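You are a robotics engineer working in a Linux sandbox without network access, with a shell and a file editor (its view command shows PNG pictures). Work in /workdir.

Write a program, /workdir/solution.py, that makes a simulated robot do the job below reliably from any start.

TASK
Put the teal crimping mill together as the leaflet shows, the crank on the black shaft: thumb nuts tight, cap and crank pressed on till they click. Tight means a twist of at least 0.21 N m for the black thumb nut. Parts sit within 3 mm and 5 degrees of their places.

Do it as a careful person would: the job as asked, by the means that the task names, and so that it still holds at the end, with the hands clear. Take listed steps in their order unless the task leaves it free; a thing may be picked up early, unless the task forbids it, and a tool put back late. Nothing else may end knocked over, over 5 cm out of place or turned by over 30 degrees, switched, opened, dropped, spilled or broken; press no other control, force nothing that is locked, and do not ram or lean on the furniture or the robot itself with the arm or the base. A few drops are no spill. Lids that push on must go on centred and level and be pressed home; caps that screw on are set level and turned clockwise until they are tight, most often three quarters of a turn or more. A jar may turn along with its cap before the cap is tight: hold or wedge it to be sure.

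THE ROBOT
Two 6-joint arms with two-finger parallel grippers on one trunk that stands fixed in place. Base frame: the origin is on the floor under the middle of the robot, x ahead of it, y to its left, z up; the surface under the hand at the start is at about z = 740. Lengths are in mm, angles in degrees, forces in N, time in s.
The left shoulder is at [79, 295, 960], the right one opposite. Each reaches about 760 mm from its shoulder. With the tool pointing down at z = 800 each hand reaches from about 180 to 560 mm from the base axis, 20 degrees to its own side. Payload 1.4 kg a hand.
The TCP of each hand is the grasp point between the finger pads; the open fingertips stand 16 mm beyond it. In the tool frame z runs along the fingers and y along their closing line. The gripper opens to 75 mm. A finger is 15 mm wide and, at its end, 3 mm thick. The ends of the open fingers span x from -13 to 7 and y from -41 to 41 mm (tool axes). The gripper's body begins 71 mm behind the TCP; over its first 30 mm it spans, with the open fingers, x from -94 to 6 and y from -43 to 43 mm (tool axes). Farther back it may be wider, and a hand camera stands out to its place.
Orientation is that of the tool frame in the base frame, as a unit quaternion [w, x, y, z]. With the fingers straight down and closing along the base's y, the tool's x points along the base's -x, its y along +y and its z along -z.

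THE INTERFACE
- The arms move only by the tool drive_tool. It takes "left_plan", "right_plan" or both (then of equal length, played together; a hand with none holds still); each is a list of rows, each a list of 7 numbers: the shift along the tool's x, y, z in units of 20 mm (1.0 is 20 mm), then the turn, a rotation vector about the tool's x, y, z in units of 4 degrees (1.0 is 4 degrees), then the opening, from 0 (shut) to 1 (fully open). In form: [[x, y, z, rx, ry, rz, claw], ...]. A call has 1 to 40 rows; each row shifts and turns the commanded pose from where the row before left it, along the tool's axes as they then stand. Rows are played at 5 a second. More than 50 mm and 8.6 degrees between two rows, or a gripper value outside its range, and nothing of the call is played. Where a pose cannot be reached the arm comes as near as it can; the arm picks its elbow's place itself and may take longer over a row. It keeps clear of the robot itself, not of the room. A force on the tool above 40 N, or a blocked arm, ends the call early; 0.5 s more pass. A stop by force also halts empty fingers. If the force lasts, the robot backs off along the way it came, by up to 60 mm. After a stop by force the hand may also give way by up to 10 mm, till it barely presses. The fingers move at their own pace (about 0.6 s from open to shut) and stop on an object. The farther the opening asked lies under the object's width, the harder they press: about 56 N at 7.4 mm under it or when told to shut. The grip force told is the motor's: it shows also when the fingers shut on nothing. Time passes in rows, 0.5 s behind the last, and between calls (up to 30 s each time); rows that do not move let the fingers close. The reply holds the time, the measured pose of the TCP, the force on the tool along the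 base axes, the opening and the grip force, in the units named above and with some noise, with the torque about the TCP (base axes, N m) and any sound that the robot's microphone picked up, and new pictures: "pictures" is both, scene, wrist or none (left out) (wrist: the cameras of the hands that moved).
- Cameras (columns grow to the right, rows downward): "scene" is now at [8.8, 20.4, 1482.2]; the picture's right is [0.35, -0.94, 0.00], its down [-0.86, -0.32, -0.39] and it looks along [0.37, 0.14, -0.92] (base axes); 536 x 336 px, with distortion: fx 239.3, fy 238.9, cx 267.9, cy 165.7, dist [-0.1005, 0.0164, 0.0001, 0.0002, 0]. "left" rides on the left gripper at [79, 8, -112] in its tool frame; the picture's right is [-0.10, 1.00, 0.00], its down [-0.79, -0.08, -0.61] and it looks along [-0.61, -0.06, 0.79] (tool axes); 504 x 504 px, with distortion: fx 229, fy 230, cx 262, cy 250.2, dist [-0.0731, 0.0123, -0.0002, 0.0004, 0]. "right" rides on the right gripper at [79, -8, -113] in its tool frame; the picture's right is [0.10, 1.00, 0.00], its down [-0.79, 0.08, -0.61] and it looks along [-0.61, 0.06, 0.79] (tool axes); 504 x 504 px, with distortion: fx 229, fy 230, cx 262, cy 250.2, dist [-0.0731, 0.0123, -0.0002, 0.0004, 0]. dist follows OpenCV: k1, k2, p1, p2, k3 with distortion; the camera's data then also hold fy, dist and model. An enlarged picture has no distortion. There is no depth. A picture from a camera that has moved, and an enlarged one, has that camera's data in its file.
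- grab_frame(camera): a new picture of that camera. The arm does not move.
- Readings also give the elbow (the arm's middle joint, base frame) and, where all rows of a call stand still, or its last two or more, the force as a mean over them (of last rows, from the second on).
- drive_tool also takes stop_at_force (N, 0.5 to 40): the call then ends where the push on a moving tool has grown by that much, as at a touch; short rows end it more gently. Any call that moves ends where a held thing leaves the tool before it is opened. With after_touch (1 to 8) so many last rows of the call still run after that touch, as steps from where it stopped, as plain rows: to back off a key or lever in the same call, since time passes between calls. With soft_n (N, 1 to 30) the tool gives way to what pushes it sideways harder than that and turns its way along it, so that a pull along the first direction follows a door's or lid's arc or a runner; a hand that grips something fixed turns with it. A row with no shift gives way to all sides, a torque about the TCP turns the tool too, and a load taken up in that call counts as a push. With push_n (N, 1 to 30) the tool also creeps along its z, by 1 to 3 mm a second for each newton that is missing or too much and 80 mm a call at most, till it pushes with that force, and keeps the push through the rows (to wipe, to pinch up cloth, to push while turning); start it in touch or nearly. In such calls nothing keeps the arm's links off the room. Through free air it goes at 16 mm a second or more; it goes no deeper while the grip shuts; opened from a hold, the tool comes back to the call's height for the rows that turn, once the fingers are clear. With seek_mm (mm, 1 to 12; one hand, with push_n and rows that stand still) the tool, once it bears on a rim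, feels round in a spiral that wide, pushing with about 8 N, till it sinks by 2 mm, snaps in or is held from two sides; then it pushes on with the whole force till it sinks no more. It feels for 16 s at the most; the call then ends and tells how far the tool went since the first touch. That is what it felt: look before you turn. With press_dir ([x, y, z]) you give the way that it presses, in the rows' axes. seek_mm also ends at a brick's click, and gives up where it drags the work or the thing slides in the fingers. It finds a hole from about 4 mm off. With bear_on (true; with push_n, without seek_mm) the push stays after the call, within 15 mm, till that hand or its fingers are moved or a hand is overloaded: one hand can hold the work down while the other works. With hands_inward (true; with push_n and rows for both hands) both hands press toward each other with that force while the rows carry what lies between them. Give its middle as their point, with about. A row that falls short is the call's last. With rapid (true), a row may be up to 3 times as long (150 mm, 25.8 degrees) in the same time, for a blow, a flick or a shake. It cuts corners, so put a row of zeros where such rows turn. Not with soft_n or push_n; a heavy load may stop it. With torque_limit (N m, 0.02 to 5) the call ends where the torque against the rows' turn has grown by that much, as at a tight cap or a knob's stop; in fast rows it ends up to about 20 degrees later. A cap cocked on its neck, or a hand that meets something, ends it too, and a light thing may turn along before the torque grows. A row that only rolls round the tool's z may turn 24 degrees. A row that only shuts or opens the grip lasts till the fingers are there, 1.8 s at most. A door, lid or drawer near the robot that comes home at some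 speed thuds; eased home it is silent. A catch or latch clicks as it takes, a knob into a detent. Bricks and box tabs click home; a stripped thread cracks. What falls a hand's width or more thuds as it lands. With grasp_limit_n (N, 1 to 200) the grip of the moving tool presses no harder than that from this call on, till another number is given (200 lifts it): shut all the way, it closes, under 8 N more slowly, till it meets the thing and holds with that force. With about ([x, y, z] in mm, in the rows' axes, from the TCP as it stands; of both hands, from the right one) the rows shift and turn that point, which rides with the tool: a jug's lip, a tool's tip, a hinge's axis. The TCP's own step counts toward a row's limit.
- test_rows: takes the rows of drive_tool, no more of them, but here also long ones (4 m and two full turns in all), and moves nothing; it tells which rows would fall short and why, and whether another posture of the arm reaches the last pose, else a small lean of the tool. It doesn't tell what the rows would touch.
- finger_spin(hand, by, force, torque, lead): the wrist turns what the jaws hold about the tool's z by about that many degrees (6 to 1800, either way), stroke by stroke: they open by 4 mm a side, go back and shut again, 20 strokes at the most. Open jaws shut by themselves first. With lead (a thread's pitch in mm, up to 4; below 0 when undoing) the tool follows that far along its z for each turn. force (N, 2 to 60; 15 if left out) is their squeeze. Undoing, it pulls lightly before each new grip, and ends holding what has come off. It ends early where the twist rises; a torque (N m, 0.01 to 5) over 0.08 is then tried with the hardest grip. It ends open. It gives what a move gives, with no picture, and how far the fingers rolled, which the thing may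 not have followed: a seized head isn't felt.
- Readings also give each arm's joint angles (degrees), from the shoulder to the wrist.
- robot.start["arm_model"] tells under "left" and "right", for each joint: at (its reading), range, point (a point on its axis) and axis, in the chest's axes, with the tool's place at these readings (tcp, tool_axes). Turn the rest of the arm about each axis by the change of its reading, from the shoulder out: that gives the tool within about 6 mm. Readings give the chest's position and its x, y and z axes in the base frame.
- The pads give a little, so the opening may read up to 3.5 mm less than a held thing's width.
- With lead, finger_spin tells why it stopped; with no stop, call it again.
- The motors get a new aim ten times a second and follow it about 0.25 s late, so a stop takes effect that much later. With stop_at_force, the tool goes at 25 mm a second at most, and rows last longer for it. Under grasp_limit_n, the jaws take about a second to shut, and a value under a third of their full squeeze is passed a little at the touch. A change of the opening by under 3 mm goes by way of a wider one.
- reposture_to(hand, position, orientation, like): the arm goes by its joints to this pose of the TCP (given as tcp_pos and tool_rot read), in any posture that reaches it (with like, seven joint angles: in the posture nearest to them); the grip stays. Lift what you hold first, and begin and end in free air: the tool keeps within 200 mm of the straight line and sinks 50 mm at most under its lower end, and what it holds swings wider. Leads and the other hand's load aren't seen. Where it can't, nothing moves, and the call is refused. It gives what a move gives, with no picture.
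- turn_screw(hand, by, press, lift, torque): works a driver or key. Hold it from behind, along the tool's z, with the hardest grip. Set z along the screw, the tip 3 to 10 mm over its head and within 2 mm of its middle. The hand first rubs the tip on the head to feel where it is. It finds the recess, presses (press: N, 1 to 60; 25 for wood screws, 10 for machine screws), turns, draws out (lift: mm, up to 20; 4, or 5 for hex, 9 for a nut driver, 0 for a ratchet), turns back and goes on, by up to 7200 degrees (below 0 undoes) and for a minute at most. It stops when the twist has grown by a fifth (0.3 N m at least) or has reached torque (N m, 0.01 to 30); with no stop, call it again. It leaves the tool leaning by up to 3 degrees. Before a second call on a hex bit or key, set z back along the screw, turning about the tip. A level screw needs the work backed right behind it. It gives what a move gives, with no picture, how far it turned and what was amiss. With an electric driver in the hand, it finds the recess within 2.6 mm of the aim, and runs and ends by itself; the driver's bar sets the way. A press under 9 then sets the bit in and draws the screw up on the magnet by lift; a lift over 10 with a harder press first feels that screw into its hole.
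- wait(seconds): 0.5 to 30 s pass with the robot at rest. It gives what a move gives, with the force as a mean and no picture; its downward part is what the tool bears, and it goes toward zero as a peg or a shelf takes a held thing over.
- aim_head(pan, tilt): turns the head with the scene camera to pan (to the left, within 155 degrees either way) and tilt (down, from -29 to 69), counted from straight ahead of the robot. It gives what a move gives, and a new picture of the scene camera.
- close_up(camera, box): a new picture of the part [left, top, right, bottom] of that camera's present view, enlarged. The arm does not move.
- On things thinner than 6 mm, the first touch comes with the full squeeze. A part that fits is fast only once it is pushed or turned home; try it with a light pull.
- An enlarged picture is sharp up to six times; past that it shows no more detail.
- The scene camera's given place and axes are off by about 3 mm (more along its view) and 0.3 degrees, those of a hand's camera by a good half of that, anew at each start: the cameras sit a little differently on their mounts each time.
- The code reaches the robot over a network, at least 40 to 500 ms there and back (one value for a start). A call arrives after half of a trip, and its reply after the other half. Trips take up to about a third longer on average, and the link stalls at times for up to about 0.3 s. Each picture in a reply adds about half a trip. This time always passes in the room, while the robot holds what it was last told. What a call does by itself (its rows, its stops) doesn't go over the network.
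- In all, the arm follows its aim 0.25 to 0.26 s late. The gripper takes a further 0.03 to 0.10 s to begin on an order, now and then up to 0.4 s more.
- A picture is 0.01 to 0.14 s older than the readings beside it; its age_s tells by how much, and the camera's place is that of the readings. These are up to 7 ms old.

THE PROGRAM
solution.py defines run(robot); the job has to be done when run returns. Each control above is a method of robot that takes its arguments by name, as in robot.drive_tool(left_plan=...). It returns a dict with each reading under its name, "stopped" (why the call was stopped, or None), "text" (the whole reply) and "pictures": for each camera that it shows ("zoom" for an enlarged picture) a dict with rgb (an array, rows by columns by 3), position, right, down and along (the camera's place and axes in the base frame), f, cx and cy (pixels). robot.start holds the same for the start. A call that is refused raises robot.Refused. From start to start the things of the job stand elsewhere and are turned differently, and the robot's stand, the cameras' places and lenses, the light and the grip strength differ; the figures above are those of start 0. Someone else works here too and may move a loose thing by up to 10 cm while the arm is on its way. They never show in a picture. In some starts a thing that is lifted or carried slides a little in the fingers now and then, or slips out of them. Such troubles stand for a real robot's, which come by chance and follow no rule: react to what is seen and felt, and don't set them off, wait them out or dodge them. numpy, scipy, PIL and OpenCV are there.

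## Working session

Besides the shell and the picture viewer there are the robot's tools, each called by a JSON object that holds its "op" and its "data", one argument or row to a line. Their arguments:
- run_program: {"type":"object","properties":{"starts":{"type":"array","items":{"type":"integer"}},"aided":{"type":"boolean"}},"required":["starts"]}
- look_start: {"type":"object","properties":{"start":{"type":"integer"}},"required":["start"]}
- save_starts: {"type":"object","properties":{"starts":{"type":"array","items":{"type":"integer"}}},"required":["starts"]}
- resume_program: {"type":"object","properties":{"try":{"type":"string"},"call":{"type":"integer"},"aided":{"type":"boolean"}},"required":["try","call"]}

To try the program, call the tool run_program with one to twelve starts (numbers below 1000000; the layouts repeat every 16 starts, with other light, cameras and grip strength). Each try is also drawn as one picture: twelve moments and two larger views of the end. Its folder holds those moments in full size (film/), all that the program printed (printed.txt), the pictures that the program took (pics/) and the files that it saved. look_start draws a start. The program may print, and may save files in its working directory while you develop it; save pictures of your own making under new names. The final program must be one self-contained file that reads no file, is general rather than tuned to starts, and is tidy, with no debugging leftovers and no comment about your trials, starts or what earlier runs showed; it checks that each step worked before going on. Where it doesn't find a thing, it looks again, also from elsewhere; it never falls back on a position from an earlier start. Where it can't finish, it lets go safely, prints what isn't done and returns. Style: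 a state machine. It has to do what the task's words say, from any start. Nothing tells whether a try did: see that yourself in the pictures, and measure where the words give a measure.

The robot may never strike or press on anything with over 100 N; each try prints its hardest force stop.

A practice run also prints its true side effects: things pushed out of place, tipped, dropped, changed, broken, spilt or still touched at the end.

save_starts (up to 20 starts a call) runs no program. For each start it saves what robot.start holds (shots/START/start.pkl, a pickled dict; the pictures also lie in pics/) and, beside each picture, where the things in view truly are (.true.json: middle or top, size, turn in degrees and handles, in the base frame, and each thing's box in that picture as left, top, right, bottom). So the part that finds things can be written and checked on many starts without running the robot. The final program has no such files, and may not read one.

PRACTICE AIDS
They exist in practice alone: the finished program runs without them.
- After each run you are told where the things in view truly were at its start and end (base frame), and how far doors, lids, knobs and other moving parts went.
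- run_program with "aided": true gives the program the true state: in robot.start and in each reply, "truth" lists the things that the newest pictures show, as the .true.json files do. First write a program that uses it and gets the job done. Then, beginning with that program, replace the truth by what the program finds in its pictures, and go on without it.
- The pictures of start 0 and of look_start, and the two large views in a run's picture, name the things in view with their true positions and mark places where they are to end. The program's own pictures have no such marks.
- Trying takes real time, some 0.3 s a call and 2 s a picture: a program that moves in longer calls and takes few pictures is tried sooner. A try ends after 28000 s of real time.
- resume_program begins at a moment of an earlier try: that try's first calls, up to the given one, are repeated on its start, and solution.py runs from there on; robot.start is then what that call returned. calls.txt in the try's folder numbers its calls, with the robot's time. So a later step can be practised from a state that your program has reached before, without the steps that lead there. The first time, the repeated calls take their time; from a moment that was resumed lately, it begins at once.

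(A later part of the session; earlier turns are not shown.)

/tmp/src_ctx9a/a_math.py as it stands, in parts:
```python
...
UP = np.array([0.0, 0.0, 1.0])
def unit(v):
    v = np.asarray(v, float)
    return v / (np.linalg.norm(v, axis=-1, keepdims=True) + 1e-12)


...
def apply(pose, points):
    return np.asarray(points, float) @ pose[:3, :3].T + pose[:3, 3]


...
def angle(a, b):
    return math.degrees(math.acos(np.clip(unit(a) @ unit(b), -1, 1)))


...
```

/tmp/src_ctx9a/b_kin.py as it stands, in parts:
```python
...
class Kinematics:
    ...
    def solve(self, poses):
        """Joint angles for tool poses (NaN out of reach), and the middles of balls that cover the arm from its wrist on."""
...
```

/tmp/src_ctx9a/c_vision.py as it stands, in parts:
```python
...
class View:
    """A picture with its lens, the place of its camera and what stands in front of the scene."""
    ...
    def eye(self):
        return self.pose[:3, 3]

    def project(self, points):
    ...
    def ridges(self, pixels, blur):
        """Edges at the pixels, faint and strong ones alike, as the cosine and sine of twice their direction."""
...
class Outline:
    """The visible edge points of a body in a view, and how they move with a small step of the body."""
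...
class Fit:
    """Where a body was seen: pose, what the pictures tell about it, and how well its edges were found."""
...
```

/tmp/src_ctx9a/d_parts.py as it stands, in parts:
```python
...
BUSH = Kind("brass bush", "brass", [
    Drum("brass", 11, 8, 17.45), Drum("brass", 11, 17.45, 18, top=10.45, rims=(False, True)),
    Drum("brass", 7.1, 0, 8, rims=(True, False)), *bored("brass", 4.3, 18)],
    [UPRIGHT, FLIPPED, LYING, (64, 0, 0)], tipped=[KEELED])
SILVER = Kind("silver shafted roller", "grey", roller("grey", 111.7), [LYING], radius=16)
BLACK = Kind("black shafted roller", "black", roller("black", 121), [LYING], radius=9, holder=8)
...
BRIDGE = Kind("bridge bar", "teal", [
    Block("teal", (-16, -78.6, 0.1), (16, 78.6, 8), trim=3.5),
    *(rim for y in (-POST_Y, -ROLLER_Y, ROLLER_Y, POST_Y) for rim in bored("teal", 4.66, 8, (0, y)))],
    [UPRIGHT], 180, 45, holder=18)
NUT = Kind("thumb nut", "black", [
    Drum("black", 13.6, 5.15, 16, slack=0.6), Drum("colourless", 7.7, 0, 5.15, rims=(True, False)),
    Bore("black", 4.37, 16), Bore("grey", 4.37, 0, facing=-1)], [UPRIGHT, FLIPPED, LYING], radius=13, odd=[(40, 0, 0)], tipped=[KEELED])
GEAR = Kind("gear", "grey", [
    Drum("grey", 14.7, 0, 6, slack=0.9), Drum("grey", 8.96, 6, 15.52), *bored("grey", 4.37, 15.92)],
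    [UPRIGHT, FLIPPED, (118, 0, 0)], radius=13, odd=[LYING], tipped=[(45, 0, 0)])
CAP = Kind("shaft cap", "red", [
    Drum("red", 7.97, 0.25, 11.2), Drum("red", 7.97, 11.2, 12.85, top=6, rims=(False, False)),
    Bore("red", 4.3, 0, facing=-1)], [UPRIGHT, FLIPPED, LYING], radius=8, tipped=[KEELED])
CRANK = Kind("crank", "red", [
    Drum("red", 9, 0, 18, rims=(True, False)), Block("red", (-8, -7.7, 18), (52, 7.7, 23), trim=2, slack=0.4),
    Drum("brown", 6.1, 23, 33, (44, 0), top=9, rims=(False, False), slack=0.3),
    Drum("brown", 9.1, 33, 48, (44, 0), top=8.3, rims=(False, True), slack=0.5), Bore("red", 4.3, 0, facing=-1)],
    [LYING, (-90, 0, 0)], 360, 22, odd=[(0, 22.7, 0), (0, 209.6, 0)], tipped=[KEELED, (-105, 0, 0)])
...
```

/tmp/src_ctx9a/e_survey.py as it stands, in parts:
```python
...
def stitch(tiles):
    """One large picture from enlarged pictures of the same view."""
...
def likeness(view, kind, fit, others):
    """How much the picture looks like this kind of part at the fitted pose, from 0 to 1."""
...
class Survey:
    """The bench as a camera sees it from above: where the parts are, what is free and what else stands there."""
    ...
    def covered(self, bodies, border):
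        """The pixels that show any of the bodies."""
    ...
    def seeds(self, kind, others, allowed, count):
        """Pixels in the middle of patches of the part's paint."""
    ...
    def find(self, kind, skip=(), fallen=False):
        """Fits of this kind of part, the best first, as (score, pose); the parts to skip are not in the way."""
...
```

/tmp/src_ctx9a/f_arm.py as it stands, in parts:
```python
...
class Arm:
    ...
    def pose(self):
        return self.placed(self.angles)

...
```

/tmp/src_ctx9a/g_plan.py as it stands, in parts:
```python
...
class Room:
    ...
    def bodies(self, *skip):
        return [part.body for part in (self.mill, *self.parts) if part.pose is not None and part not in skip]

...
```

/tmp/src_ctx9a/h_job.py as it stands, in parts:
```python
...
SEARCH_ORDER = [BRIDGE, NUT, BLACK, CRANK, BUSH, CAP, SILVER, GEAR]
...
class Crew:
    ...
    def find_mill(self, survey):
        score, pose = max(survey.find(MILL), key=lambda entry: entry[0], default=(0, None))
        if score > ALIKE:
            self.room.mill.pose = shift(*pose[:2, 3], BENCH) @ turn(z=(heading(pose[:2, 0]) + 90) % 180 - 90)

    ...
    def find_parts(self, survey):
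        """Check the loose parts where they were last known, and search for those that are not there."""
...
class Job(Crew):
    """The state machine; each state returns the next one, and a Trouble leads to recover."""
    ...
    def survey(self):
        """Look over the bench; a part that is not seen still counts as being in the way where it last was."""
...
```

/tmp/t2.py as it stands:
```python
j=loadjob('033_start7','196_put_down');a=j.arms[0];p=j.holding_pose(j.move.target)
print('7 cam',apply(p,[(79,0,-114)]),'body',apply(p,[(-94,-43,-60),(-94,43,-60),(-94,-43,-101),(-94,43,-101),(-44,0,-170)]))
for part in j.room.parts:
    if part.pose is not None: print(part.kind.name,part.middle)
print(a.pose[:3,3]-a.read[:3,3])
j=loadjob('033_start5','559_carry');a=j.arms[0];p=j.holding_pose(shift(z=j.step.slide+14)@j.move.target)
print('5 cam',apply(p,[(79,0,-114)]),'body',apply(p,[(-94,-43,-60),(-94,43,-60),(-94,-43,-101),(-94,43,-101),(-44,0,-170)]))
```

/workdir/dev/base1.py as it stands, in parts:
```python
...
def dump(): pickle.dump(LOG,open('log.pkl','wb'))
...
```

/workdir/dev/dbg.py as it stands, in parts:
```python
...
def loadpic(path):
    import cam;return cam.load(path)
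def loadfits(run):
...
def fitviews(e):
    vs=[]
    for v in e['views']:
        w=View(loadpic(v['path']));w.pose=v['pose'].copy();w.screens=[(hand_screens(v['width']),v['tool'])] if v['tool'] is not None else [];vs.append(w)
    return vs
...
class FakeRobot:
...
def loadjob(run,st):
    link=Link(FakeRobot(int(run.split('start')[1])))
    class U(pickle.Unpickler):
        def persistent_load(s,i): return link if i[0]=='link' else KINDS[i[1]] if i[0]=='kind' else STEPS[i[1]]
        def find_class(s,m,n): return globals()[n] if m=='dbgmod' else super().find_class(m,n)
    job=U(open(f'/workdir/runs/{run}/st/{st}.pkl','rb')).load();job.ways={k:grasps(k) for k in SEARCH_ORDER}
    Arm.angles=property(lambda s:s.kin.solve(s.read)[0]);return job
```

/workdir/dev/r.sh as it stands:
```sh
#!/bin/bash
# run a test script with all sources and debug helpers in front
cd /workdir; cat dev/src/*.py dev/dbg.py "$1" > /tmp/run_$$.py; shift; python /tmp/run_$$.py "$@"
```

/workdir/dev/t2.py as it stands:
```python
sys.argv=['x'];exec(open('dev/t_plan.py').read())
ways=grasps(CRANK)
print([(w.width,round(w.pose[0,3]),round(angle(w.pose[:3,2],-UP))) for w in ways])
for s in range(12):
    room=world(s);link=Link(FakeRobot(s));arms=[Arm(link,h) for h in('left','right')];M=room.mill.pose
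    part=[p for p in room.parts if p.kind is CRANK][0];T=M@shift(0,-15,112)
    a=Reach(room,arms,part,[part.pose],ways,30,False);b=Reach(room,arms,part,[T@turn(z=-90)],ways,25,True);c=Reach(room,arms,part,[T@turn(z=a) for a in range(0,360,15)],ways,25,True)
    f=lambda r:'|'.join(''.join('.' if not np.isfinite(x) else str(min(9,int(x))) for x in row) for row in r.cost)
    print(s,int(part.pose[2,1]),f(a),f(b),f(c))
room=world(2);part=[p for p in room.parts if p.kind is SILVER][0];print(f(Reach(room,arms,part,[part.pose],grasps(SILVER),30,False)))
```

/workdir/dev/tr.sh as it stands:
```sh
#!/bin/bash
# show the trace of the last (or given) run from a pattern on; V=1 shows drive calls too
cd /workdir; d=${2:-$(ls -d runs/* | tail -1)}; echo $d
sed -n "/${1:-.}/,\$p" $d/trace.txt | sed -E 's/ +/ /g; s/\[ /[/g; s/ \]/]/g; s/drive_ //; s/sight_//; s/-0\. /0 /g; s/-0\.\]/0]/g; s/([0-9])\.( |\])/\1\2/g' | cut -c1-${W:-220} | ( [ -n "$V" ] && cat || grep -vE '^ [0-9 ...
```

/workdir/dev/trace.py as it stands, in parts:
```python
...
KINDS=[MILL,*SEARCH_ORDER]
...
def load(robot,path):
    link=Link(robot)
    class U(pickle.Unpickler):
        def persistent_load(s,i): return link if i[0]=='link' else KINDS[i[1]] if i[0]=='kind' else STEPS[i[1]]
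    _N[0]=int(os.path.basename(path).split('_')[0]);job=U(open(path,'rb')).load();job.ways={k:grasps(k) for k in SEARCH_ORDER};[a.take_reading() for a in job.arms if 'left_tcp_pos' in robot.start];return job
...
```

View /tmp/m.png

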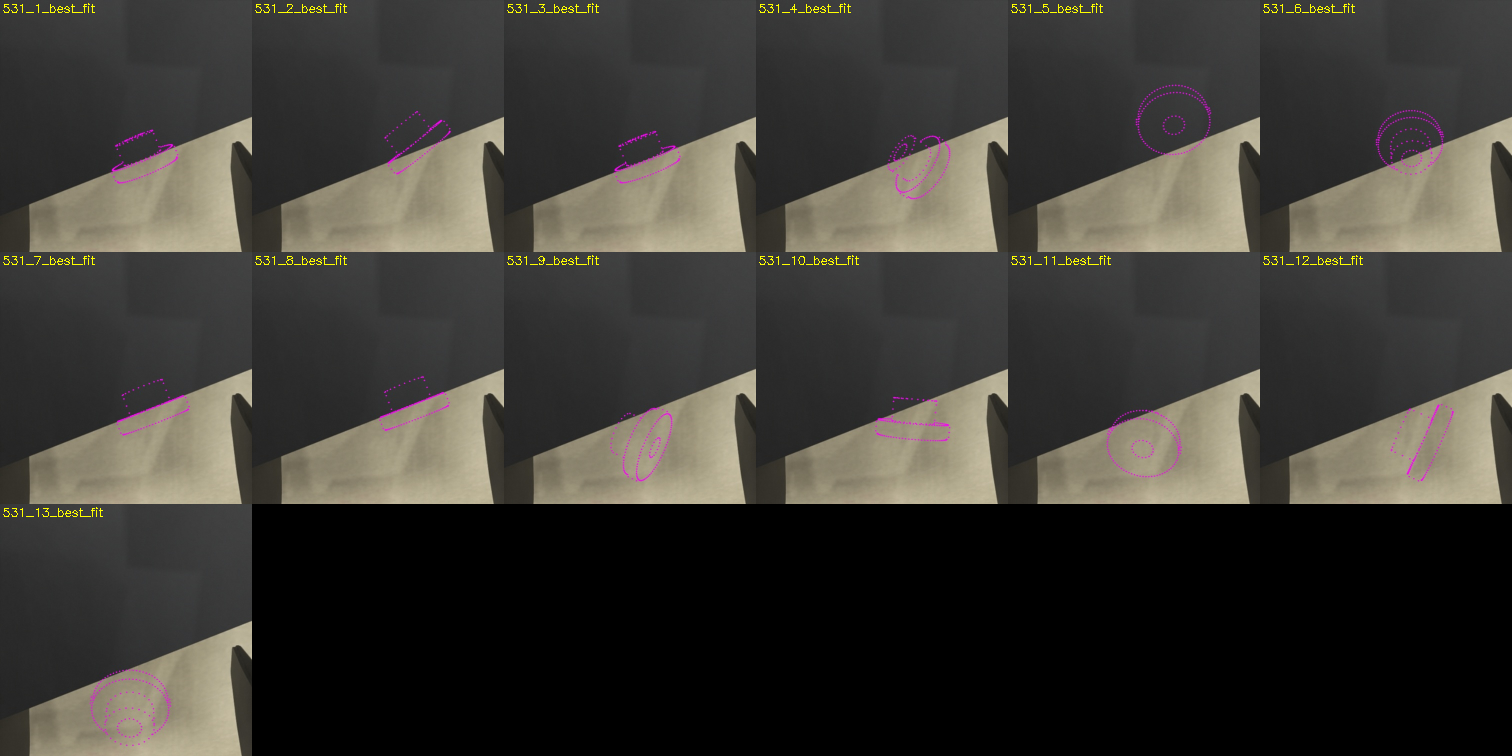

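```bash
cd /workdir; export OMP_NUM_THREADS=1 OPENBLAS_NUM_THREADS=1; ls -d runs/03[2-9]* | tr '\n' ' '; cat > dev/t_like.py <<'E'
import os,re
rows=[]
def round_support(view,outline):
    x,y=outline.normal.T
    s=(view.ridges(outline.pixels[None],1.4)[0]*np.c_[x*x-y*y,2*x*y]).sum(1)
    w=1/(1+(outline.slack/1.7)**2);n=outline.normal
    return np.linalg.eigvals(np.linalg.solve((n.T*w)@n+0.5*np.eye(2),(n.T*w*s)@n)).real.min()
for run in sys.argv[2:]:
    if not os.path.exists(f'runs/{run}/fits.pkl'): continue
    F=[e for e in loadfits('runs/'+run) if e['who'] in('best_fit','known_matches')]
    sts=sorted((int(f.split('_')[0]),f[:-4]) for f in os.listdir(f'runs/{run}/st'))
    cache={}
    for e in F:
        if e['support']<0.2: continue
        n=int(e['id'].split('_')[0]);prev=[s for s in sts if s[0]<n]
        if not prev: continue
        st=prev[-1][1]
        if cache.get('st')!=st:
            try: cache=dict(st=st,job=loadjob(run,st))
            except Exception as x: continue
        if cache.get('n')!=n: cache['n']=n;cache['view']=fitviews(e)[0]
        view=cache['view'];job=cache['job'];kind=next(k for k in KINDS if k.name==e['kind'])
        mid=apply(e['fit'],kind.middle)
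        cand=[p for p in job.room.parts if p.kind is kind and not p.mounted and p.pose is not None]
        if not cand: continue
        part=min(cand,key=lambda p:np.linalg.norm(p.middle-mid));others=job.room.bodies(part)
        fit=Fit(e['fit'],support=e['support']);o=Outline(view,kind.solids,fit.pose,others)
        if o.count<25: continue
        T=[t for t in e['truth'] if kind.name in t['name']]
        d,dt=99,99
        if T:
            t=min(T,key=lambda t:np.linalg.norm(t['centre']-mid));ray=unit(mid-view.eye);off=t['centre']-mid
            d=np.linalg.norm(off-ray*(off@ray)*0.6);dt=abs(t['tilt']-angle(fit.pose[:3,2],UP))
        whole=Outline(view,kind.solids,fit.pose,[]).count
        rows.append((run,e['id'],e['who'],kind.name,likeness(view,kind,fit,others),e['support'],round_support(view,o),o.count/whole,d,dt))
pickle.dump(rows,open(sys.argv[1],'wb'));print(len(rows))
E
(dev/r.sh dev/t_like.py /tmp/like1.pkl $(ls runs | grep -E "^039") & dev/r.sh dev/t_like.py /tmp/like2.pkl $(ls runs | grep -E "^03[2-8]"); wait) 2>&1 | tail
```

```text
runs/032_start0 runs/032_start1 runs/032_start2 runs/032_start3 runs/033_start4 runs/033_start5 runs/033_start6 runs/033_start7 runs/034_start7 runs/035_start7 runs/036_start5 runs/037_start5 runs/038_start5 runs/039_start100 runs/039_start101 runs/039_start102 runs/039_start103 runs/039_start104 runs/039_start105 runs/039_start106 runs/039_start107 runs/039_start108 runs/039_start109 runs/039_start110 runs/039_start111 609
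1938
```

```bash
cd /workdir; cat > /tmp/a.py <<'E'
import pickle,numpy as np,collections
R=pickle.load(open('/tmp/like1.pkl','rb'))+pickle.load(open('/tmp/like2.pkl','rb'))
best={}
for r in R:
    k=(r[0],r[1].split('_')[0])
    if k not in best or r[4]>best[k][4]: best[k]=r
by=collections.defaultdict(list)
for r in best.values(): by[r[3]].append(r)
for k,v in by.items():
    g=np.array([r[4:8] for r in v if r[8]<8 and r[9]<20])
    print(k,len(g),'like',np.percentile(g[:,0],[0,5,50]).round(2),'ratio',np.percentile(g[:,2]/g[:,1],[0,2,5,20,50]).round(2),'round',np.percentile(g[:,2],[0,2,5,50]).round(2),'vis',np.percentile(g[:,3],[0,5,50]).round(2))
print('wrong best')
for r in best.values():
    if not(r[8]<8 and r[9]<20) and r[4]>0.22: print(r[0],r[1],r[2][:4],r[3][-6:],np.round(r[4:],2))
print('weak right')
for r in best.values():
    if (r[8]<8 and r[9]<20) and (r[6]<0.2 or r[7]<0.6): print(r[0],r[1],r[2][:4],r[3][-6:],np.round(r[4:],2))
E
python /tmp/a.py | sed -E 's/ +/ /g' | cut -c1-170 | head -90
```

```text
brass bush 113 like [0.13 0.43 0.68] ratio [0.62 0.76 0.85 0.92 0.95] round [0.27 0.39 0.45 0.68] vis [0.96 1. 1. ]
silver shafted roller 34 like [0.36 0.36 0.4 ] ratio [0.39 0.41 0.45 0.55 0.67] round [0.12 0.14 0.15 0.25] vis [0.74 0.92 1. ]
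black shafted roller 19 like [0.33 0.37 0.41] ratio [0.64 0.65 0.67 0.71 0.72] round [0.26 0.27 0.28 0.35] vis [1. 1. 1.]
bridge bar 28 like [0.41 0.51 0.68] ratio [0.9 0.91 0.92 0.95 0.98] round [0.66 0.66 0.67 0.7 ] vis [1. 1. 1.]
thumb nut 61 like [0.24 0.53 0.58] ratio [0.13 0.34 0.52 0.87 0.94] round [0.08 0.15 0.21 0.51] vis [1. 1. 1.]
gear 54 like [0.39 0.44 0.5 ] ratio [0.63 0.75 0.79 0.9 0.93] round [0.31 0.32 0.37 0.54] vis [1. 1. 1.]
shaft cap 48 like [0.16 0.3 0.53] ratio [0.83 0.88 0.89 0.9 0.92] round [0.5 0.57 0.61 0.72] vis [1. 1. 1.]
crank 63 like [0.26 0.32 0.51] ratio [0.66 0.7 0.73 0.83 0.92] round [0.27 0.35 0.37 0.57] vis [1. 1. 1.]
wrong best
039_start101 503_1 best gear [4.800e-01 5.300e-01 9.000e-02 9.900e-01 7.512e+01 9.009e+01]
039_start101 547_6 best gear [3.1000e-01 2.2000e-01 9.0000e-02 3.8000e-01 9.4640e+01 1.1426e+02]
039_start101 558_1 best gear [ 0.69 0.72 0.3 0.21 98.03 91.11]
039_start101 570_1 best gear [ 5.900e-01 6.500e-01 -1.000e-02 6.700e-01 8.933e+01 8.980e+01]
039_start101 581_1 best gear [ 0.58 0.66 -0. 0.7 90.8 89.96]
039_start101 679_1 best crank [0.53 0.59 0.56 1. 8.89 0.54]
039_start101 685_1 know crank [0.56 0.62 0.59 1. 9.49 0.34]
039_start102 393_12 best mb nut [0.56 0.51 0.48 1. 9.59 1.16]
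039_start103 230_8 best mb nut [ 0.47 0.49 0.05 1. 3.38 40.74]
039_start105 061_1 know s bush [ 0.69 0.75 0.73 1. 14.69 1.18]
039_start105 612_1 know crank [ 0.47 0.71 0.63 1. 13.78 0.29]
039_start108 531_8 best gear [4.5000e-01 5.3000e-01 2.0000e-02 1.0000e+00 1.5400e+01 1.2441e+02]
039_start108 577_3 best gear [ 0.43 0.56 0.34 0.28 75.51 89.77]
039_start108 590_2 best gear [ 0.38 0.37 0.23 0.36 73.3 118.47]
039_start108 603_7 best gear [ 3.7000e-01 4.9000e-01 -1.0000e-02 1.0000e+00 1.1130e+01 1.2343e+02]
039_start108 632_11 best gear [5.1000e-01 5.5000e-01 3.0000e-02 1.0000e+00 1.7480e+01 1.2216e+02]
039_start109 216_1 know roller [0.41 0.37 0.25 1. 8.85 0.24]
039_start110 126_1 know roller [0.47 0.44 0.29 1. 8.38 0.01]
039_start110 164_1 know roller [0.44 0.47 0.35 1. 8.14 0.73]
039_start110 361_1 know mb nut [0.6 0.58 0.56 1. 8.49 0.18]
039_start110 481_1 know gear [0.52 0.58 0.55 1. 8.14 0.41]
039_start110 602_1 best crank [0.5 0.63 0.55 1. 9.38 0.12]
039_start110 607_1 know crank [0.5 0.67 0.43 1. 8.04 0.19]
039_start111 017_1 know s bush [ 0.65 0.67 0.62 1. 11.55 0.62]
032_start1 185_7 best roller [ 0.29 0.27 0.19 1. 14.48 32.03]
032_start2 041_6 best s bush [ 0.65 0.69 0.66 1. 14.04 1.54]
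032_start2 109_6 best s bush [ 0.67 0.72 0.7 1. 12.91 1.04]
032_start2 202_1 best roller [ 0.41 0.41 0.33 1. 11.8 0.12]
032_start2 271_6 best roller [ 0.44 0.41 0.23 1. 13.56 0.31]
032_start2 357_6 best ge bar [ 0.66 0.81 0.75 1. 12.9 0.07]
032_start2 436_5 best mb nut [ 0.59 0.54 0.53 1. 13.43 0.36]
032_start2 498_1 best mb nut [ 0.45 0.45 0.39 1. 13.21 179.6 ]
032_start2 563_7 best gear [ 0.53 0.58 0.55 1. 12.55 5.31]
032_start2 627_6 best gear [ 0.48 0.45 0.28 1. 14.34 176.57]
032_start2 638_7 best gear [ 0.53 0.6 0.56 1. 13.73 5.61]
032_start2 730_6 best ft cap [ 0.63 0.76 0.7 1. 13.22 0.39]
032_start2 777_7 best crank [ 0.59 0.63 0.48 1. 12.25 1.62]
032_start3 042_6 best s bush [ 0.68 0.73 0.7 1. 10.98 1.11]
032_start3 122_4 best s bush [0.67 0.71 0.66 1. 8.21 0.26]
032_start3 143_6 best s bush [ 0.55 0.57 0.49 1. 6.16 179.1 ]
032_start3 216_10 best roller [ 0.38 0.4 -0.06 1. 26.34 3.54]
032_start3 286_1 best roller [0.42 0.42 0.22 1. 9.79 0.27]
032_start3 627_6 best roller [ 0.31 0.6 0.49 0.73 116.59 80.38]
032_start3 644_10 best roller [ 0.27 0.35 0.3 0.83 20.9 0.29]
032_start3 741_9 best ge bar [ 0.66 0.79 0.77 0.98 9.33 172.47]
032_start3 763_8 best ge bar [ 0.67 0.83 0.8 1. 7.31 170.42]
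032_start3 863_2 best mb nut [0.6 0.59 0.33 1. 9.54 0.71]
032_start3 928_6 best mb nut [ 0.37 0.33 0.28 1. 11.35 147.78]
032_start3 1025_10 best gear [ 5.100e-01 5.400e-01 -8.000e-02 8.800e-01 8.408e+01 9.931e+01]
032_start3 1073_7 best gear [ 4.9000e-01 5.4000e-01 -3.0000e-02 9.2000e-01 7.7850e+01 1.0004e+02]
032_start3 1086_7 best gear [ 0.57 0.72 -0.34 0.89 86.55 131.16]
032_start3 1099_8 best gear [ 0.58 0.56 -0.12 0.82 81.6 99.45]
032_start3 1112_10 best gear [4.9000e-01 6.2000e-01 4.0000e-02 7.4000e-01 9.3500e+01 1.2131e+02]
032_start3 1124_9 best gear [ 0.5 0.67 -0.17 0.72 96.4 120.12]
032_start3 1137_7 best gear [ 0.59 0.58 -0.11 0.84 81.19 99.72]
032_start3 1150_6 best gear [ 0.53 0.77 -0.25 1. 89.91 132.65]
032_start3 1162_7 best gear [ 4.8000e-01 7.4000e-01 -5.0000e-02 9.6000e-01 9.2870e+01 1.3132e+02]
032_start3 1175_7 best gear [ 4.200e-01 5.300e-01 -7.000e-02 7.500e-01 8.436e+01 9.295e+01]
032_start3 1188_7 best gear [ 0.59 0.57 -0.1 0.83 79.92 99.96]
032_start3 1202_6 best gear [ 0.5 0.55 -0.12 0.88 80.34 99.74]
033_start4 017_1 know s bush [0.67 0.69 0.67 1. 8.87 0.09]
033_start4 037_3 best s bush [0.68 0.77 0.69 1. 9.04 0.98]
033_start4 279_1 know ge bar [0.72 0.71 0.7 1. 9.01 0.54]
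033_start4 379_9 best mb nut [ 3.500e-01 4.500e-01 -1.000e-02 1.000e+00 1.452e+01 1.525e+01]
033_start4 389_12 best mb nut [0.64 0.63 0.22 1. 8.51 0.68]
033_start4 427_13 best mb nut [0.6 0.57 0.56 1. 8.65 1.51]
033_start4 466_1 know mb nut [0.59 0.53 0.42 1. 9.8 0.32]
033_start4 532_1 know gear [0.53 0.61 0.6 1. 8.28 0.25]
033_start4 534_1 know gear [0.55 0.64 0.61 1. 8.38 0.29]
033_start4 558_6 best gear [0.43 0.42 0.4 1. 9.26 0.57]
033_start4 566_1 know gear [ 0.5 0.56 0.54 1. 10.85 0.6 ]
033_start4 608_1 know gear [0.44 0.5 0.46 1. 8.26 0.2 ]
033_start4 666_2 best gear [0.4 0.43 0.35 1. 9.82 0.21]
033_start4 670_10 best gear [0.43 0.47 0.44 1. 8.18 0.52]
033_start4 714_4 best ft cap [0.37 0.78 0.71 1. 8.19 0.3 ]
033_start4 740_1 best ft cap [0.46 0.64 0.61 1. 8.52 0.03]
033_start4 796_6 best ft cap [0.61 0.74 0.66 1. 9.66 3.42]
033_start4 802_1 know ft cap [0.56 0.84 0.75 1. 9.87 0. ]
033_start4 826_6 best ft cap [0.45 0.7 0.64 1. 8.24 0.7 ]
033_start4 871_8 best crank [ 0.48 0.59 0.57 1. 10.24 3.04]
033_start4 900_1 know crank [0.45 0.61 0.61 1. 8.31 0.17]
```

```bash
cd /workdir; W=170 dev/tr.sh "^plan \[17" runs/039_start106 | grep -v "best_fit" | head -14; W=170 dev/tr.sh "^survey" runs/039_start109 | grep -E "silver|^[a-z]|unseen|!!|likeness|truth" | grep -vE "found .* 0\.(0|1[0-5])" | sed -n '1,12p;40,100p' | grep -v "bush" | cut -c1-130 | head -70; ls runs/039_start109/ov | grep survey | tr '\n' ' '
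```

```text
runs/039_start106
plan [174] t=275 bridge bar
 176_1 fit_fingers sup 0.65 n84 d [-0.2 -0.1 -1 0 0 0]
 177_1 mill sup 0.51 n581 d [-2.5 -11.1 -3.2 0.3 1.8 -6.3]
 179_1 mill sup 0.53 n620 d [-0.9 1.7 0.2 0.5 0.6 -0.2]
 5.9 right final lean 22 w 32 from [564 -241.3 758] to [477.5 -8.2 827] 180
approach [181] t=292 bridge bar
 183_1 known_matches sup 0.78 n132 d [7.6 2.2 1.6 -1 -0.1 0.3]
 likeness 0.41/1
 !! the right arm does not reach there
recover [183] t=299 bridge bar
 184 wait r n0 {'seconds': 0.5} F [-0.5 0.3 0.4] w 47.8
survey [184] t=300 bridge bar
 186 aim_he r n0 {'pan': 0, 'tilt': 60} F [0.7 -0.3 0.4] w 47.8
runs/039_start109
 unseen ['silver shafted roller']
 unseen ['silver shafted roller']
 unseen ['silver shafted roller']
 likeness 0.68/0 0.42/180
 truth [384.0, -24.0, 749.0] tilt 0 yaw -135.0 z [740.0, 758.0] believed [379.8 -24.4 749.1]
 truth [384.0, -23.0, 778.0] tilt 0 yaw -136.0 z [769.0, 787.0] believed [381.9 -24.5 778.8]
 truth [477.0, -125.0, 757.0] tilt 0 yaw 161.0 z [748.0, 766.0] believed [474.4 -127.1 756.6]
survey [110] t=188 silver shafted roller (left)
 unseen ['silver shafted roller']
 unseen ['silver shafted roller']
 unseen ['silver shafted roller']
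plan [132] t=217 silver shafted roller (left)
search [132] t=217 silver shafted roller (left)
 unseen ['silver shafted roller']
 unseen ['silver shafted roller']
 unseen ['silver shafted roller']
 unseen ['silver shafted roller']
 unseen ['silver shafted roller']
 unseen ['silver shafted roller']
 !! a silver shafted roller is not found
recover [153] t=316 silver shafted roller (left)
survey [153] t=316 silver shafted roller (left)
 unseen ['silver shafted roller']
 unseen ['silver shafted roller']
 unseen ['silver shafted roller']
 truth [555.0, -37.0, 757.0] tilt 86 yaw -96.0 z [736.0, 778.0]
plan [175] t=355 silver shafted roller (left)
search [175] t=355 silver shafted roller (left)
 unseen ['silver shafted roller']
 unseen ['silver shafted roller']
 truth [555.0, -37.0, 757.0] tilt 86 yaw -96.0 z [736.0, 778.0]
plan [183] t=403 silver shafted roller (left)
examine [183] t=403 silver shafted roller (left)
 likeness 0.32/90 0.43/85
 truth [555.0, -37.0, 757.0] tilt 86 yaw -96.0 z [736.0, 778.0]
plan [186] t=425 silver shafted roller (left)
plan [187] t=425 silver shafted roller (left)
approach [189] t=425 silver shafted roller (left)
 likeness 0.41/85 0.33/88
 truth [555.0, -37.0, 757.0] tilt 86 yaw -96.0 z [736.0, 778.0] believed [551.6 -36.5 758.8]
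grasp [193] t=445 silver shafted roller (left)
 !! the silver shafted roller is not seen in the fingers
recover [196] t=448 silver shafted roller (left)
 truth [551.0, -39.0, 778.0] tilt 84 yaw -96.0 z [755.0, 801.0] believed [547.1 -39.2 780]
put_down [197] t=450 silver shafted roller (left)
 truth [369.0, 123.0, 754.0] tilt 90 yaw -31.0 z [738.0, 771.0] believed [362 120 754.6]
survey [203] t=470 silver shafted roller (left)
 truth [369.0, 123.0, 754.0] tilt 90 yaw -31.0 z [738.0, 771.0]
 truth [369.0, 123.0, 754.0] tilt 90 yaw -31.0 z [738.0, 771.0] believed [362 120 754.6]
plan [212] t=481 silver shafted roller (left)
approach [214] t=481 silver shafted roller (left)
 likeness 0.41/90 0.34/90
 likeness 0.41/90 0.30/90
 truth [369.0, 123.0, 754.0] tilt 90 yaw -31.0 z [738.0, 771.0] believed [361.6 121.6 754.7]
grasp [221] t=506 silver shafted roller (left)
 truth [369.0, 124.0, 784.0] tilt 90 yaw -31.0 z [766.0, 801.0] believed [363 123.1 784.9]
carry [224] t=509 silver shafted roller (left)
line_up [226] t=519 silver shafted roller (left)
 truth [479.0, -94.0, 833.0] tilt 1 yaw 88.0 z [777.0, 889.0] believed [475.6 -96.1 832.5]
insert [229] t=523 silver shafted roller (left)
 truth [478.0, -96.0, 804.0] tilt 1 yaw 89.0 z [748.0, 860.0] believed [475.2 -97.8 803.9]
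release [241] t=540 silver shafted roller (left)
 truth [478.0, -95.0, 804.0] tilt 0 yaw 93.0 z [748.0, 860.0] believed [474.4 -97.1 803.9]
inspect [244] t=547 silver shafted roller (left)
 truth [478.0, -95.0, 804.0] tilt 0 yaw 93.0 z [748.0, 860.0] believed [474.4 -97.1 803.7]
finish [246] t=547 silver shafted roller (left)
008_survey.pkl 008_survey.png 015_survey.pkl 015_survey.png 022_survey.pkl 022_survey.png 066_survey.pkl 066_survey.png 073_survey.pkl 073_survey.png 080_survey.pkl 080_survey.png 118_survey.pkl 118_survey.png 125_survey.pkl 125_survey.png 132_survey.pkl 132_survey.png 134_survey.pkl 134_survey.png 136_survey.pkl 136_survey.png 138_survey.pkl 138_survey.png 140_survey.pkl 140_survey.png 148_survey.pkl 148_survey.png 153_survey.pkl 153_survey.png 161_survey.pkl 161_survey.png 168_survey.pkl 168_survey.png 175_survey.pkl 175_survey.png 178_survey.pkl 178_survey.png 180_survey.pkl 180_survey.png 
```

```bash
cd /workdir; d=runs/039_start109/ov; python - <<'E'
import cv2,numpy as np
d='/workdir/runs/039_start109/ov/'
a=cv2.imread(d+'008_survey.png');print(a.shape)
b=cv2.imread(d+'134_survey.png');c=cv2.imread(d+'180_survey.png')
h=a.shape[0]
a=a[:, a.shape[1]//5:a.shape[1]*4//5]
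r=lambda x:cv2.resize(x,(int(x.shape[1]*600/x.shape[0]),600))
cv2.imwrite('/tmp/m.png',np.hstack([r(a),r(b)]))
E
grep -E "found silver" runs/039_start109/trace.txt | awk '$5>0.12' | cut -c1-90 | head -30; head -30 runs/039_start109/printed.txt; ls shots
```

```text
(604, 1428, 3)
      found silver shafted roller 0.21 [494.5  43.2 754.6] 0.0
      found silver shafted roller 0.25 [434.7 -64.6 770.6] 0.0
      found silver shafted roller 0.22 [494.4 481.  754.6] 0.0
      found silver shafted roller 0.2 [487.7 709.5 754.6] 0.0
      found silver shafted roller 0.19 [ 746.9 -292.9  754.6] 0.0
      found silver shafted roller 0.16 [ 718.8 -138.8  754.6] 0.0
      found silver shafted roller 0.22 [519.1 518.5 754.6] 0.0
      found silver shafted roller 0.13 [ 705.9 -124.1  754.6] 0.0
      found silver shafted roller 0.2 [518.9 516.9 754.6] 0.0
      found silver shafted roller 0.13 [ 691.9 -277.6  754.6] 0.0
      found silver shafted roller 0.24 [434.2 -64.8 770.6] 0.0
      found silver shafted roller 0.23 [494.1 481.2 754.6] 0.0
      found silver shafted roller 0.21 [485.7 709.8 754.6] 0.0
      found silver shafted roller 0.19 [ 746.9 -293.4  754.6] 0.0
      found silver shafted roller 0.15 [ 700.9 -142.8  754.6] 0.0
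      found silver shafted roller 0.21 [519.  517.8 754.6] 0.0
      found silver shafted roller 0.2 [518.9 516.8 754.6] 0.0
      found silver shafted roller 0.14 [ 692.  -277.4  754.6] 0.0
      found silver shafted roller 0.25 [434.4 -64.9 770.6] 0.0
      found silver shafted roller 0.23 [495.2 481.4 754.6] 0.0
      found silver shafted roller 0.21 [486.5 707.9 754.6] 0.0
      found silver shafted roller 0.19 [ 744.3 -275.   754.6] 0.0
      found silver shafted roller 0.18 [ 428.1 -153.5  770.6] 0.0
      found silver shafted roller 0.14 [ 701.1 -142.7  754.6] 0.0
      found silver shafted roller 0.21 [518.7 517.9 754.6] 0.0
      found silver shafted roller 0.13 [ 700.9 -137.9  754.6] 0.0
      found silver shafted roller 0.21 [553.1 -42.8 754.6] 0.0
      found silver shafted roller 0.17 [ 688.7 -265.5  754.6] 0.0
      found silver shafted roller 0.15 [ 406.1 -150.5  754.6] 0.0
      found silver shafted roller 0.14 [ 717.6 -121.4  754.6] 0.0
Trouble: a silver shafted roller is not found.
Trouble: the silver shafted roller is not seen in the fingers.
The mill is put together.
0
1
10
11
12
13
14
15
2
3
4
5
6
7
8
9
```

View /tmp/m.png

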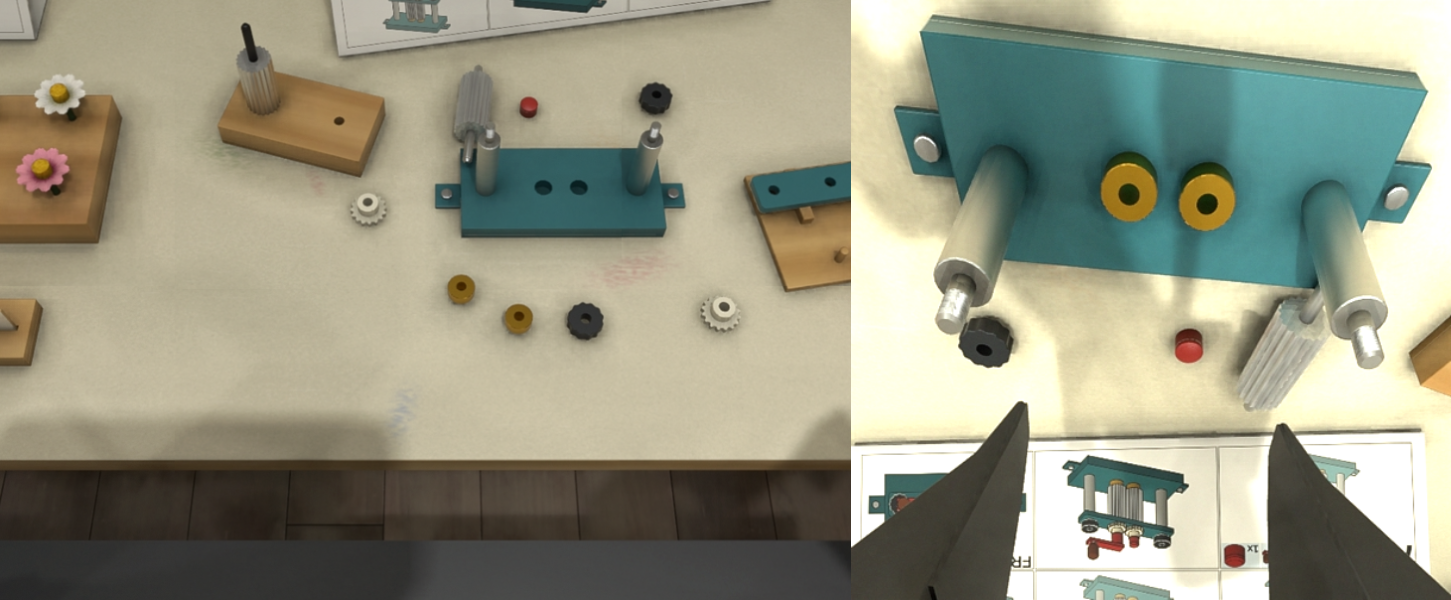

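```bash
cd /workdir; export OMP_NUM_THREADS=1 OPENBLAS_NUM_THREADS=1; cat dev/t_survey.py; ls runs/039_start109/pics | head -30 | tr '\n' ' '; python - <<'E'
import json
for n in range(16):
    t=json.load(open(f'/workdir/shots/{n}/pics/000_scene.true.json'))
    t=t['things'] if isinstance(t,dict) else t
    print(n,[(x['name'][:6],[round(v) for v in x['centre']],x['tilt'],round(x['yaw'])) for x in t if any(k in x['name'] for k in('silver','crank'))], [ (x['name'],x['tilt']) for x in t if x['tilt'] and not any(k in x['name'] for k in('silver','crank','leaf'))])
E
```

```text
names={'brass bush':BUSH,'silver shafted roller':SILVER,'nylon gear':GEAR,'black shafted roller':BLACK,'bridge bar':BRIDGE,'black thumb nut':NUT,'red shaft cap':CAP,'red crank':CRANK}
ims=[]
for s in map(int,sys.argv[1:]):
    d=pickle.load(open(f'runs/009_start{s}/survey.pkl','rb'));t0=time.time()
    S=Survey(View(stitch(d["tiles"])));others=[];line=f'{s}:'
    for kind,n in ((MILL,1),(BRIDGE,1),(NUT,2),(BLACK,1),(CRANK,1),(BUSH,2),(CAP,1),(SILVER,1),(GEAR,2)):
        F=S.find(kind,others,kind.rests if kind is CRANK else kind.rests[:1]);got=[]
        for sc,p in F:
            if all(np.linalg.norm(p[:3,3]-q[:3,3])>15 for _,q in got): got.append((sc,p))
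        T=[np.array(t['centre']) for t in d['truth'] if names.get(t['name']) is kind]
        line+=f' {kind.name[:4]}'
        for sc,p in got[:n]:
            others.append((kind.solids,p));c=apply(p,kind.middle)
            e=min(np.linalg.norm(c-t) for t in T) if T else 0
            line+=f' {sc:.2f}'+(f'!{e:.0f}' if e>13 else '')
        line+=f'({got[n][0]:.2f}'+(f'@{got[n][1][0,3]:.0f},{got[n][1][1,3]:.0f})' if got[n][0]>.6*got[n-1][0] else ')') if len(got)>n else '(-)'
    print(line,f'{time.time()-t0:.0f}s')
    im=overlay(S.view,others);im[S.bare>0]//=2
    cv2.imwrite(f'/tmp/sv{s}.png',im)
000_left.json 000_left.png 000_right.json 000_right.png 000_scene.json 000_scene.png 002_scene.json 002_scene.png 003_zoom.json 003_zoom.png 004_zoom.json 004_zoom.png 005_zoom.json 005_zoom.png 006_zoom.json 006_zoom.png 007_zoom.json 007_zoom.png 008_zoom.json 008_zoom.png 009_scene.json 009_scene.png 010_zoom.json 010_zoom.png 011_zoom.json 011_zoom.png 012_zoom.json 012_zoom.png 013_zoom.json 013_zoom.png 0 [('silver', [496, 193, 754], 90, -16), ('red cr', [255, -190, 756], 88, 128)] []
1 [('silver', [279, 211, 754], 90, 151), ('red cr', [302, -197, 749], 90, -1)] [('large petal', 4)]
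2 [('silver', [588, 321, 754], 90, 72), ('red cr', [372, -3, 749], 90, -9)] []
3 [('silver', [531, -86, 754], 90, 0), ('red cr', [290, -362, 749], 90, -173)] [('large petal', 4), ('large petal', 4)]
4 [('silver', [355, -73, 754], 90, 3), ('red cr', [258, -244, 749], 90, -46)] [('large petal', 4), ('large petal', 4), ('large petal', 4), ('large petal', 4)]
5 [('silver', [361, 64, 754], 90, -107), ('red cr', [330, -70, 749], 90, -124)] [('large petal', 4), ('large petal', 4), ('large petal', 4)]
6 [('silver', [250, 111, 754], 90, 111), ('red cr', [261, -143, 749], 90, 81)] [('large petal', 4), ('large petal', 4), ('large petal', 4), ('large petal', 4)]
7 [('silver', [267, 37, 754], 90, -170), ('red cr', [249, -85, 749], 90, 48)] [('large petal', 4), ('large petal', 4)]
8 [('silver', [289, 77, 754], 90, -98), ('red cr', [306, -41, 749], 90, -26)] []
9 [('silver', [479, 9, 754], 90, -158), ('red cr', [459, -73, 749], 90, 10)] []
10 [('silver', [379, 258, 754], 90, 12), ('red cr', [382, -60, 749], 90, -105)] [('large petal', 4), ('large petal', 4)]
11 [('silver', [362, -49, 754], 90, -1), ('red cr', [532, -36, 749], 90, -128)] []
12 [('silver', [499, 65, 754], 90, -142), ('red cr', [277, -190, 749], 90, -119)] [('large petal', 4), ('large petal', 4)]
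13 [('silver', [555, -37, 757], 86, -96), ('red cr', [386, -382, 753], 93, -98)] [('large petal', 4)]
14 [('silver', [253, 135, 754], 90, -98), ('red cr', [497, -12, 749], 90, 81)] []
15 [('silver', [549, 30, 754], 90, -97), ('red cr', [394, -295, 757], 90, -76)] [('large petal', 4), ('large petal', 4), ('large petal', 4), ('large petal', 4)]
```

```bash
cd /workdir; export OMP_NUM_THREADS=1 OPENBLAS_NUM_THREADS=1; cat > dev/t_survey.py <<'E'
"""first survey of runs: per kind the weakest true score / the best false score"""
names={'brass bush':BUSH,'silver shafted roller':SILVER,'nylon gear':GEAR,'black shafted roller':BLACK,'bridge bar':BRIDGE,'black thumb nut':NUT,'red shaft cap':CAP,'red crank':CRANK}
def first_survey(run,first=3):
    return View(stitch([loadpic(f'runs/{run}/pics/{k:03d}_zoom.json') for k in range(first,first+6)]))
def truth(n):
    t=json.load(open(f'/workdir/shots/{n%16}/pics/000_scene.true.json'));return t['things'] if isinstance(t,dict) else t
def main():
  for run in sys.argv[1:]:
    n=int(run.split('start')[1]);job=Job(FakeRobot(n));t0=time.time()
    view=View(stitch(pickle.load(open(f'runs/{run}/survey.pkl','rb'))['tiles'])) if run.startswith('009') else first_survey(run)
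    S=Survey(view,job.room);job.find_mill(S);line=f'{n:3d}:';find=S.find;log={}
    def spy(kind,*a):
        log[kind]=find(kind,*a);return log[kind]
    S.find=spy;job.find_parts(S)
    for kind in SEARCH_ORDER:
        T=[np.array(t['centre']) for t in truth(n) if names.get(t['name']) is kind];F=[(s,apply(p,kind.middle)) for s,p in log[kind]]
        good=min([max([s for s,c in F if np.linalg.norm((c-t)[:2])<15],default=0) for t in T],default=9)
        bad=max([s for s,c in F if all(np.linalg.norm((c-t)[:2])>25 for t in T)],default=0)
        line+=f' {kind.name.split()[-1 if kind in (BUSH,NUT,CAP) else 0][:4]} {good*100:2.0f}/{bad*100:02.0f}'+('!' if good<0.3 or bad>0.27 else ' ')
    print(line,f'{time.time()-t0:.0f}s',flush=True)
if not globals().get('LIB'): main()
E
ls shots/0/pics; (dev/r.sh dev/t_survey.py 039_start10{0..7} 009_start{0,1} > /tmp/s1 & dev/r.sh dev/t_survey.py 039_start10{8,9} 039_start11{0,1} 032_start{0,1,2,3} 009_start{2,3} >/tmp/s2; wait); cat /tmp/s1 /tmp/s2
```

```text
000_left.json
000_left.png
000_left.true.json
000_right.json
000_right.png
000_right.true.json
000_scene.json
000_scene.png
000_scene.true.json
100: brid 72/08  nut 65/09  blac 42/04  cran 56/12  bush 74/21  cap 57/16  silv 38/18  gear 38/20  28s
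101: brid 70/02  nut 64/05  blac 45/04  cran 56/10  bush 64/19  cap 55/18  silv 35/18  gear 42/12  26s
102: brid 73/09  nut 64/10  blac 42/04  cran 53/13  bush 46/22  cap 57/23  silv  0/10! gear 37/15  25s
103: brid 73/10  nut 60/14  blac 44/00  cran 54/15  bush 69/21  cap 56/18  silv 38/23  gear 39/20  26s
104: brid 73/10  nut 66/15  blac 43/10  cran 52/10  bush 66/21  cap 58/14  silv 42/13  gear 39/18  25s
105: brid 75/10  nut 64/11  blac 44/05  cran 56/13  bush 69/22  cap 60/29! silv 39/08  gear 33/06  25s
106: brid 72/04  nut 64/08  blac 43/06  cran 60/10  bush 66/22  cap 56/16  silv 40/12  gear 41/21  24s
107: brid 74/10  nut 66/10  blac 44/00  cran 57/13  bush 65/20  cap 62/18  silv 39/11  gear 37/19  25s
  0: brid 75/10  nut 63/11  blac 44/13  cran 39/14  bush 69/19  cap 53/17  silv 35/14  gear 36/22  25s
  1: brid 73/10  nut 65/15  blac 44/09  cran 56/11  bush 67/22  cap 56/18  silv 38/12  gear 39/20  25s
108: brid 74/12  nut 62/09  blac 44/11  cran 58/11  bush 75/18  cap 54/18  silv 39/13  gear 35/20  28s
109: brid 75/14  nut 66/15  blac 44/18  cran 47/11  bush 70/23  cap 56/19  silv  0/21! gear 41/20  24s
110: brid 74/11  nut 65/08  blac 42/06  cran 60/13  bush 67/21  cap 59/26  silv 39/20  gear 40/14  28s
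111: brid 73/11  nut 67/13  blac 41/10  cran 33/10  bush 68/21  cap 62/17  silv 41/24  gear 39/16  25s
  0: brid 75/11  nut 62/10  blac 43/13  cran 38/15  bush 70/19  cap 55/17  silv 37/08  gear 33/20  24s
  1: brid 74/10  nut 65/15  blac 43/10  cran 57/12  bush 67/20  cap 57/19  silv  0/14! gear 39/20  26s
  2: brid 72/10  nut 64/10  blac 42/06  cran 57/11  bush 68/22  cap 56/17  silv 38/14  gear 40/20  24s
  3: brid 74/11  nut 64/09  blac 46/08  cran 59/13  bush 66/22  cap 56/18  silv 40/18  gear 40/12  25s
  2: brid 72/10  nut 64/12  blac 43/05  cran 57/12  bush 67/22  cap 58/17  silv 36/13  gear 40/20  27s
  3: brid 74/10  nut 64/08  blac 46/06  cran 59/09  bush 66/23  cap 58/18  silv 37/10  gear 39/16  26s
```

```bash
cd /workdir; export OMP_NUM_THREADS=1 OPENBLAS_NUM_THREADS=1; (echo LIB=1; cat dev/t_survey.py; cat <<'E'
ims=[]
for run in ('039_start102','032_start1','039_start109'):
    n=int(run.split('start')[1]);job=Job(FakeRobot(n));S=Survey(first_survey(run),job.room);job.find_mill(S)
    t=next(np.array(t['centre']) for t in truth(n) if 'silver' in t['name']);u=S.view.project(t).astype(int)
    others=job.room.bodies();seeds=S.seeds(SILVER,others,~S.covered(others,3),12)
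    im=np.clip(S.view.rgb[:,:,::-1],0,255).astype(np.uint8).copy();im2=im.copy();im2[S.bare>0]//=3;im2[S.view.masked,2]=255
    for k,s in enumerate(seeds): cv2.putText(im2,str(k),tuple(map(int,s)),0,0.5,(255,0,255),1)
    print(run,u,seeds.tolist())
    ims.append(np.vstack([cv2.getRectSubPix(x,(240,180),tuple(map(float,u))) for x in (im,im2)]))
cv2.imwrite('/tmp/m.png',cv2.resize(np.hstack(ims),None,fx=2,fy=2))
E
) > /tmp/t2.py; dev/r.sh /tmp/t2.py
```

```text
039_start102 [566 449] [[1084, 511], [779, 428], [584, 497], [406, 258], [567, 438], [1001, 264], [706, 385], [766, 163], [0, 470], [262, 199], [1125, 169], [161, 200]]
032_start1 [435 411] [[790, 380], [470, 436], [832, 257], [610, 383], [357, 95], [658, 0], [654, 289], [469, 0], [155, 0], [839, 112], [1002, 130], [161, 95]]
039_start109 [758 109] [[1008, 318], [1047, 196], [874, 326], [656, 213], [541, 62], [1016, 0], [944, 102], [348, 97], [871, 0], [1219, 0], [250, 99], [147, 139]]
```

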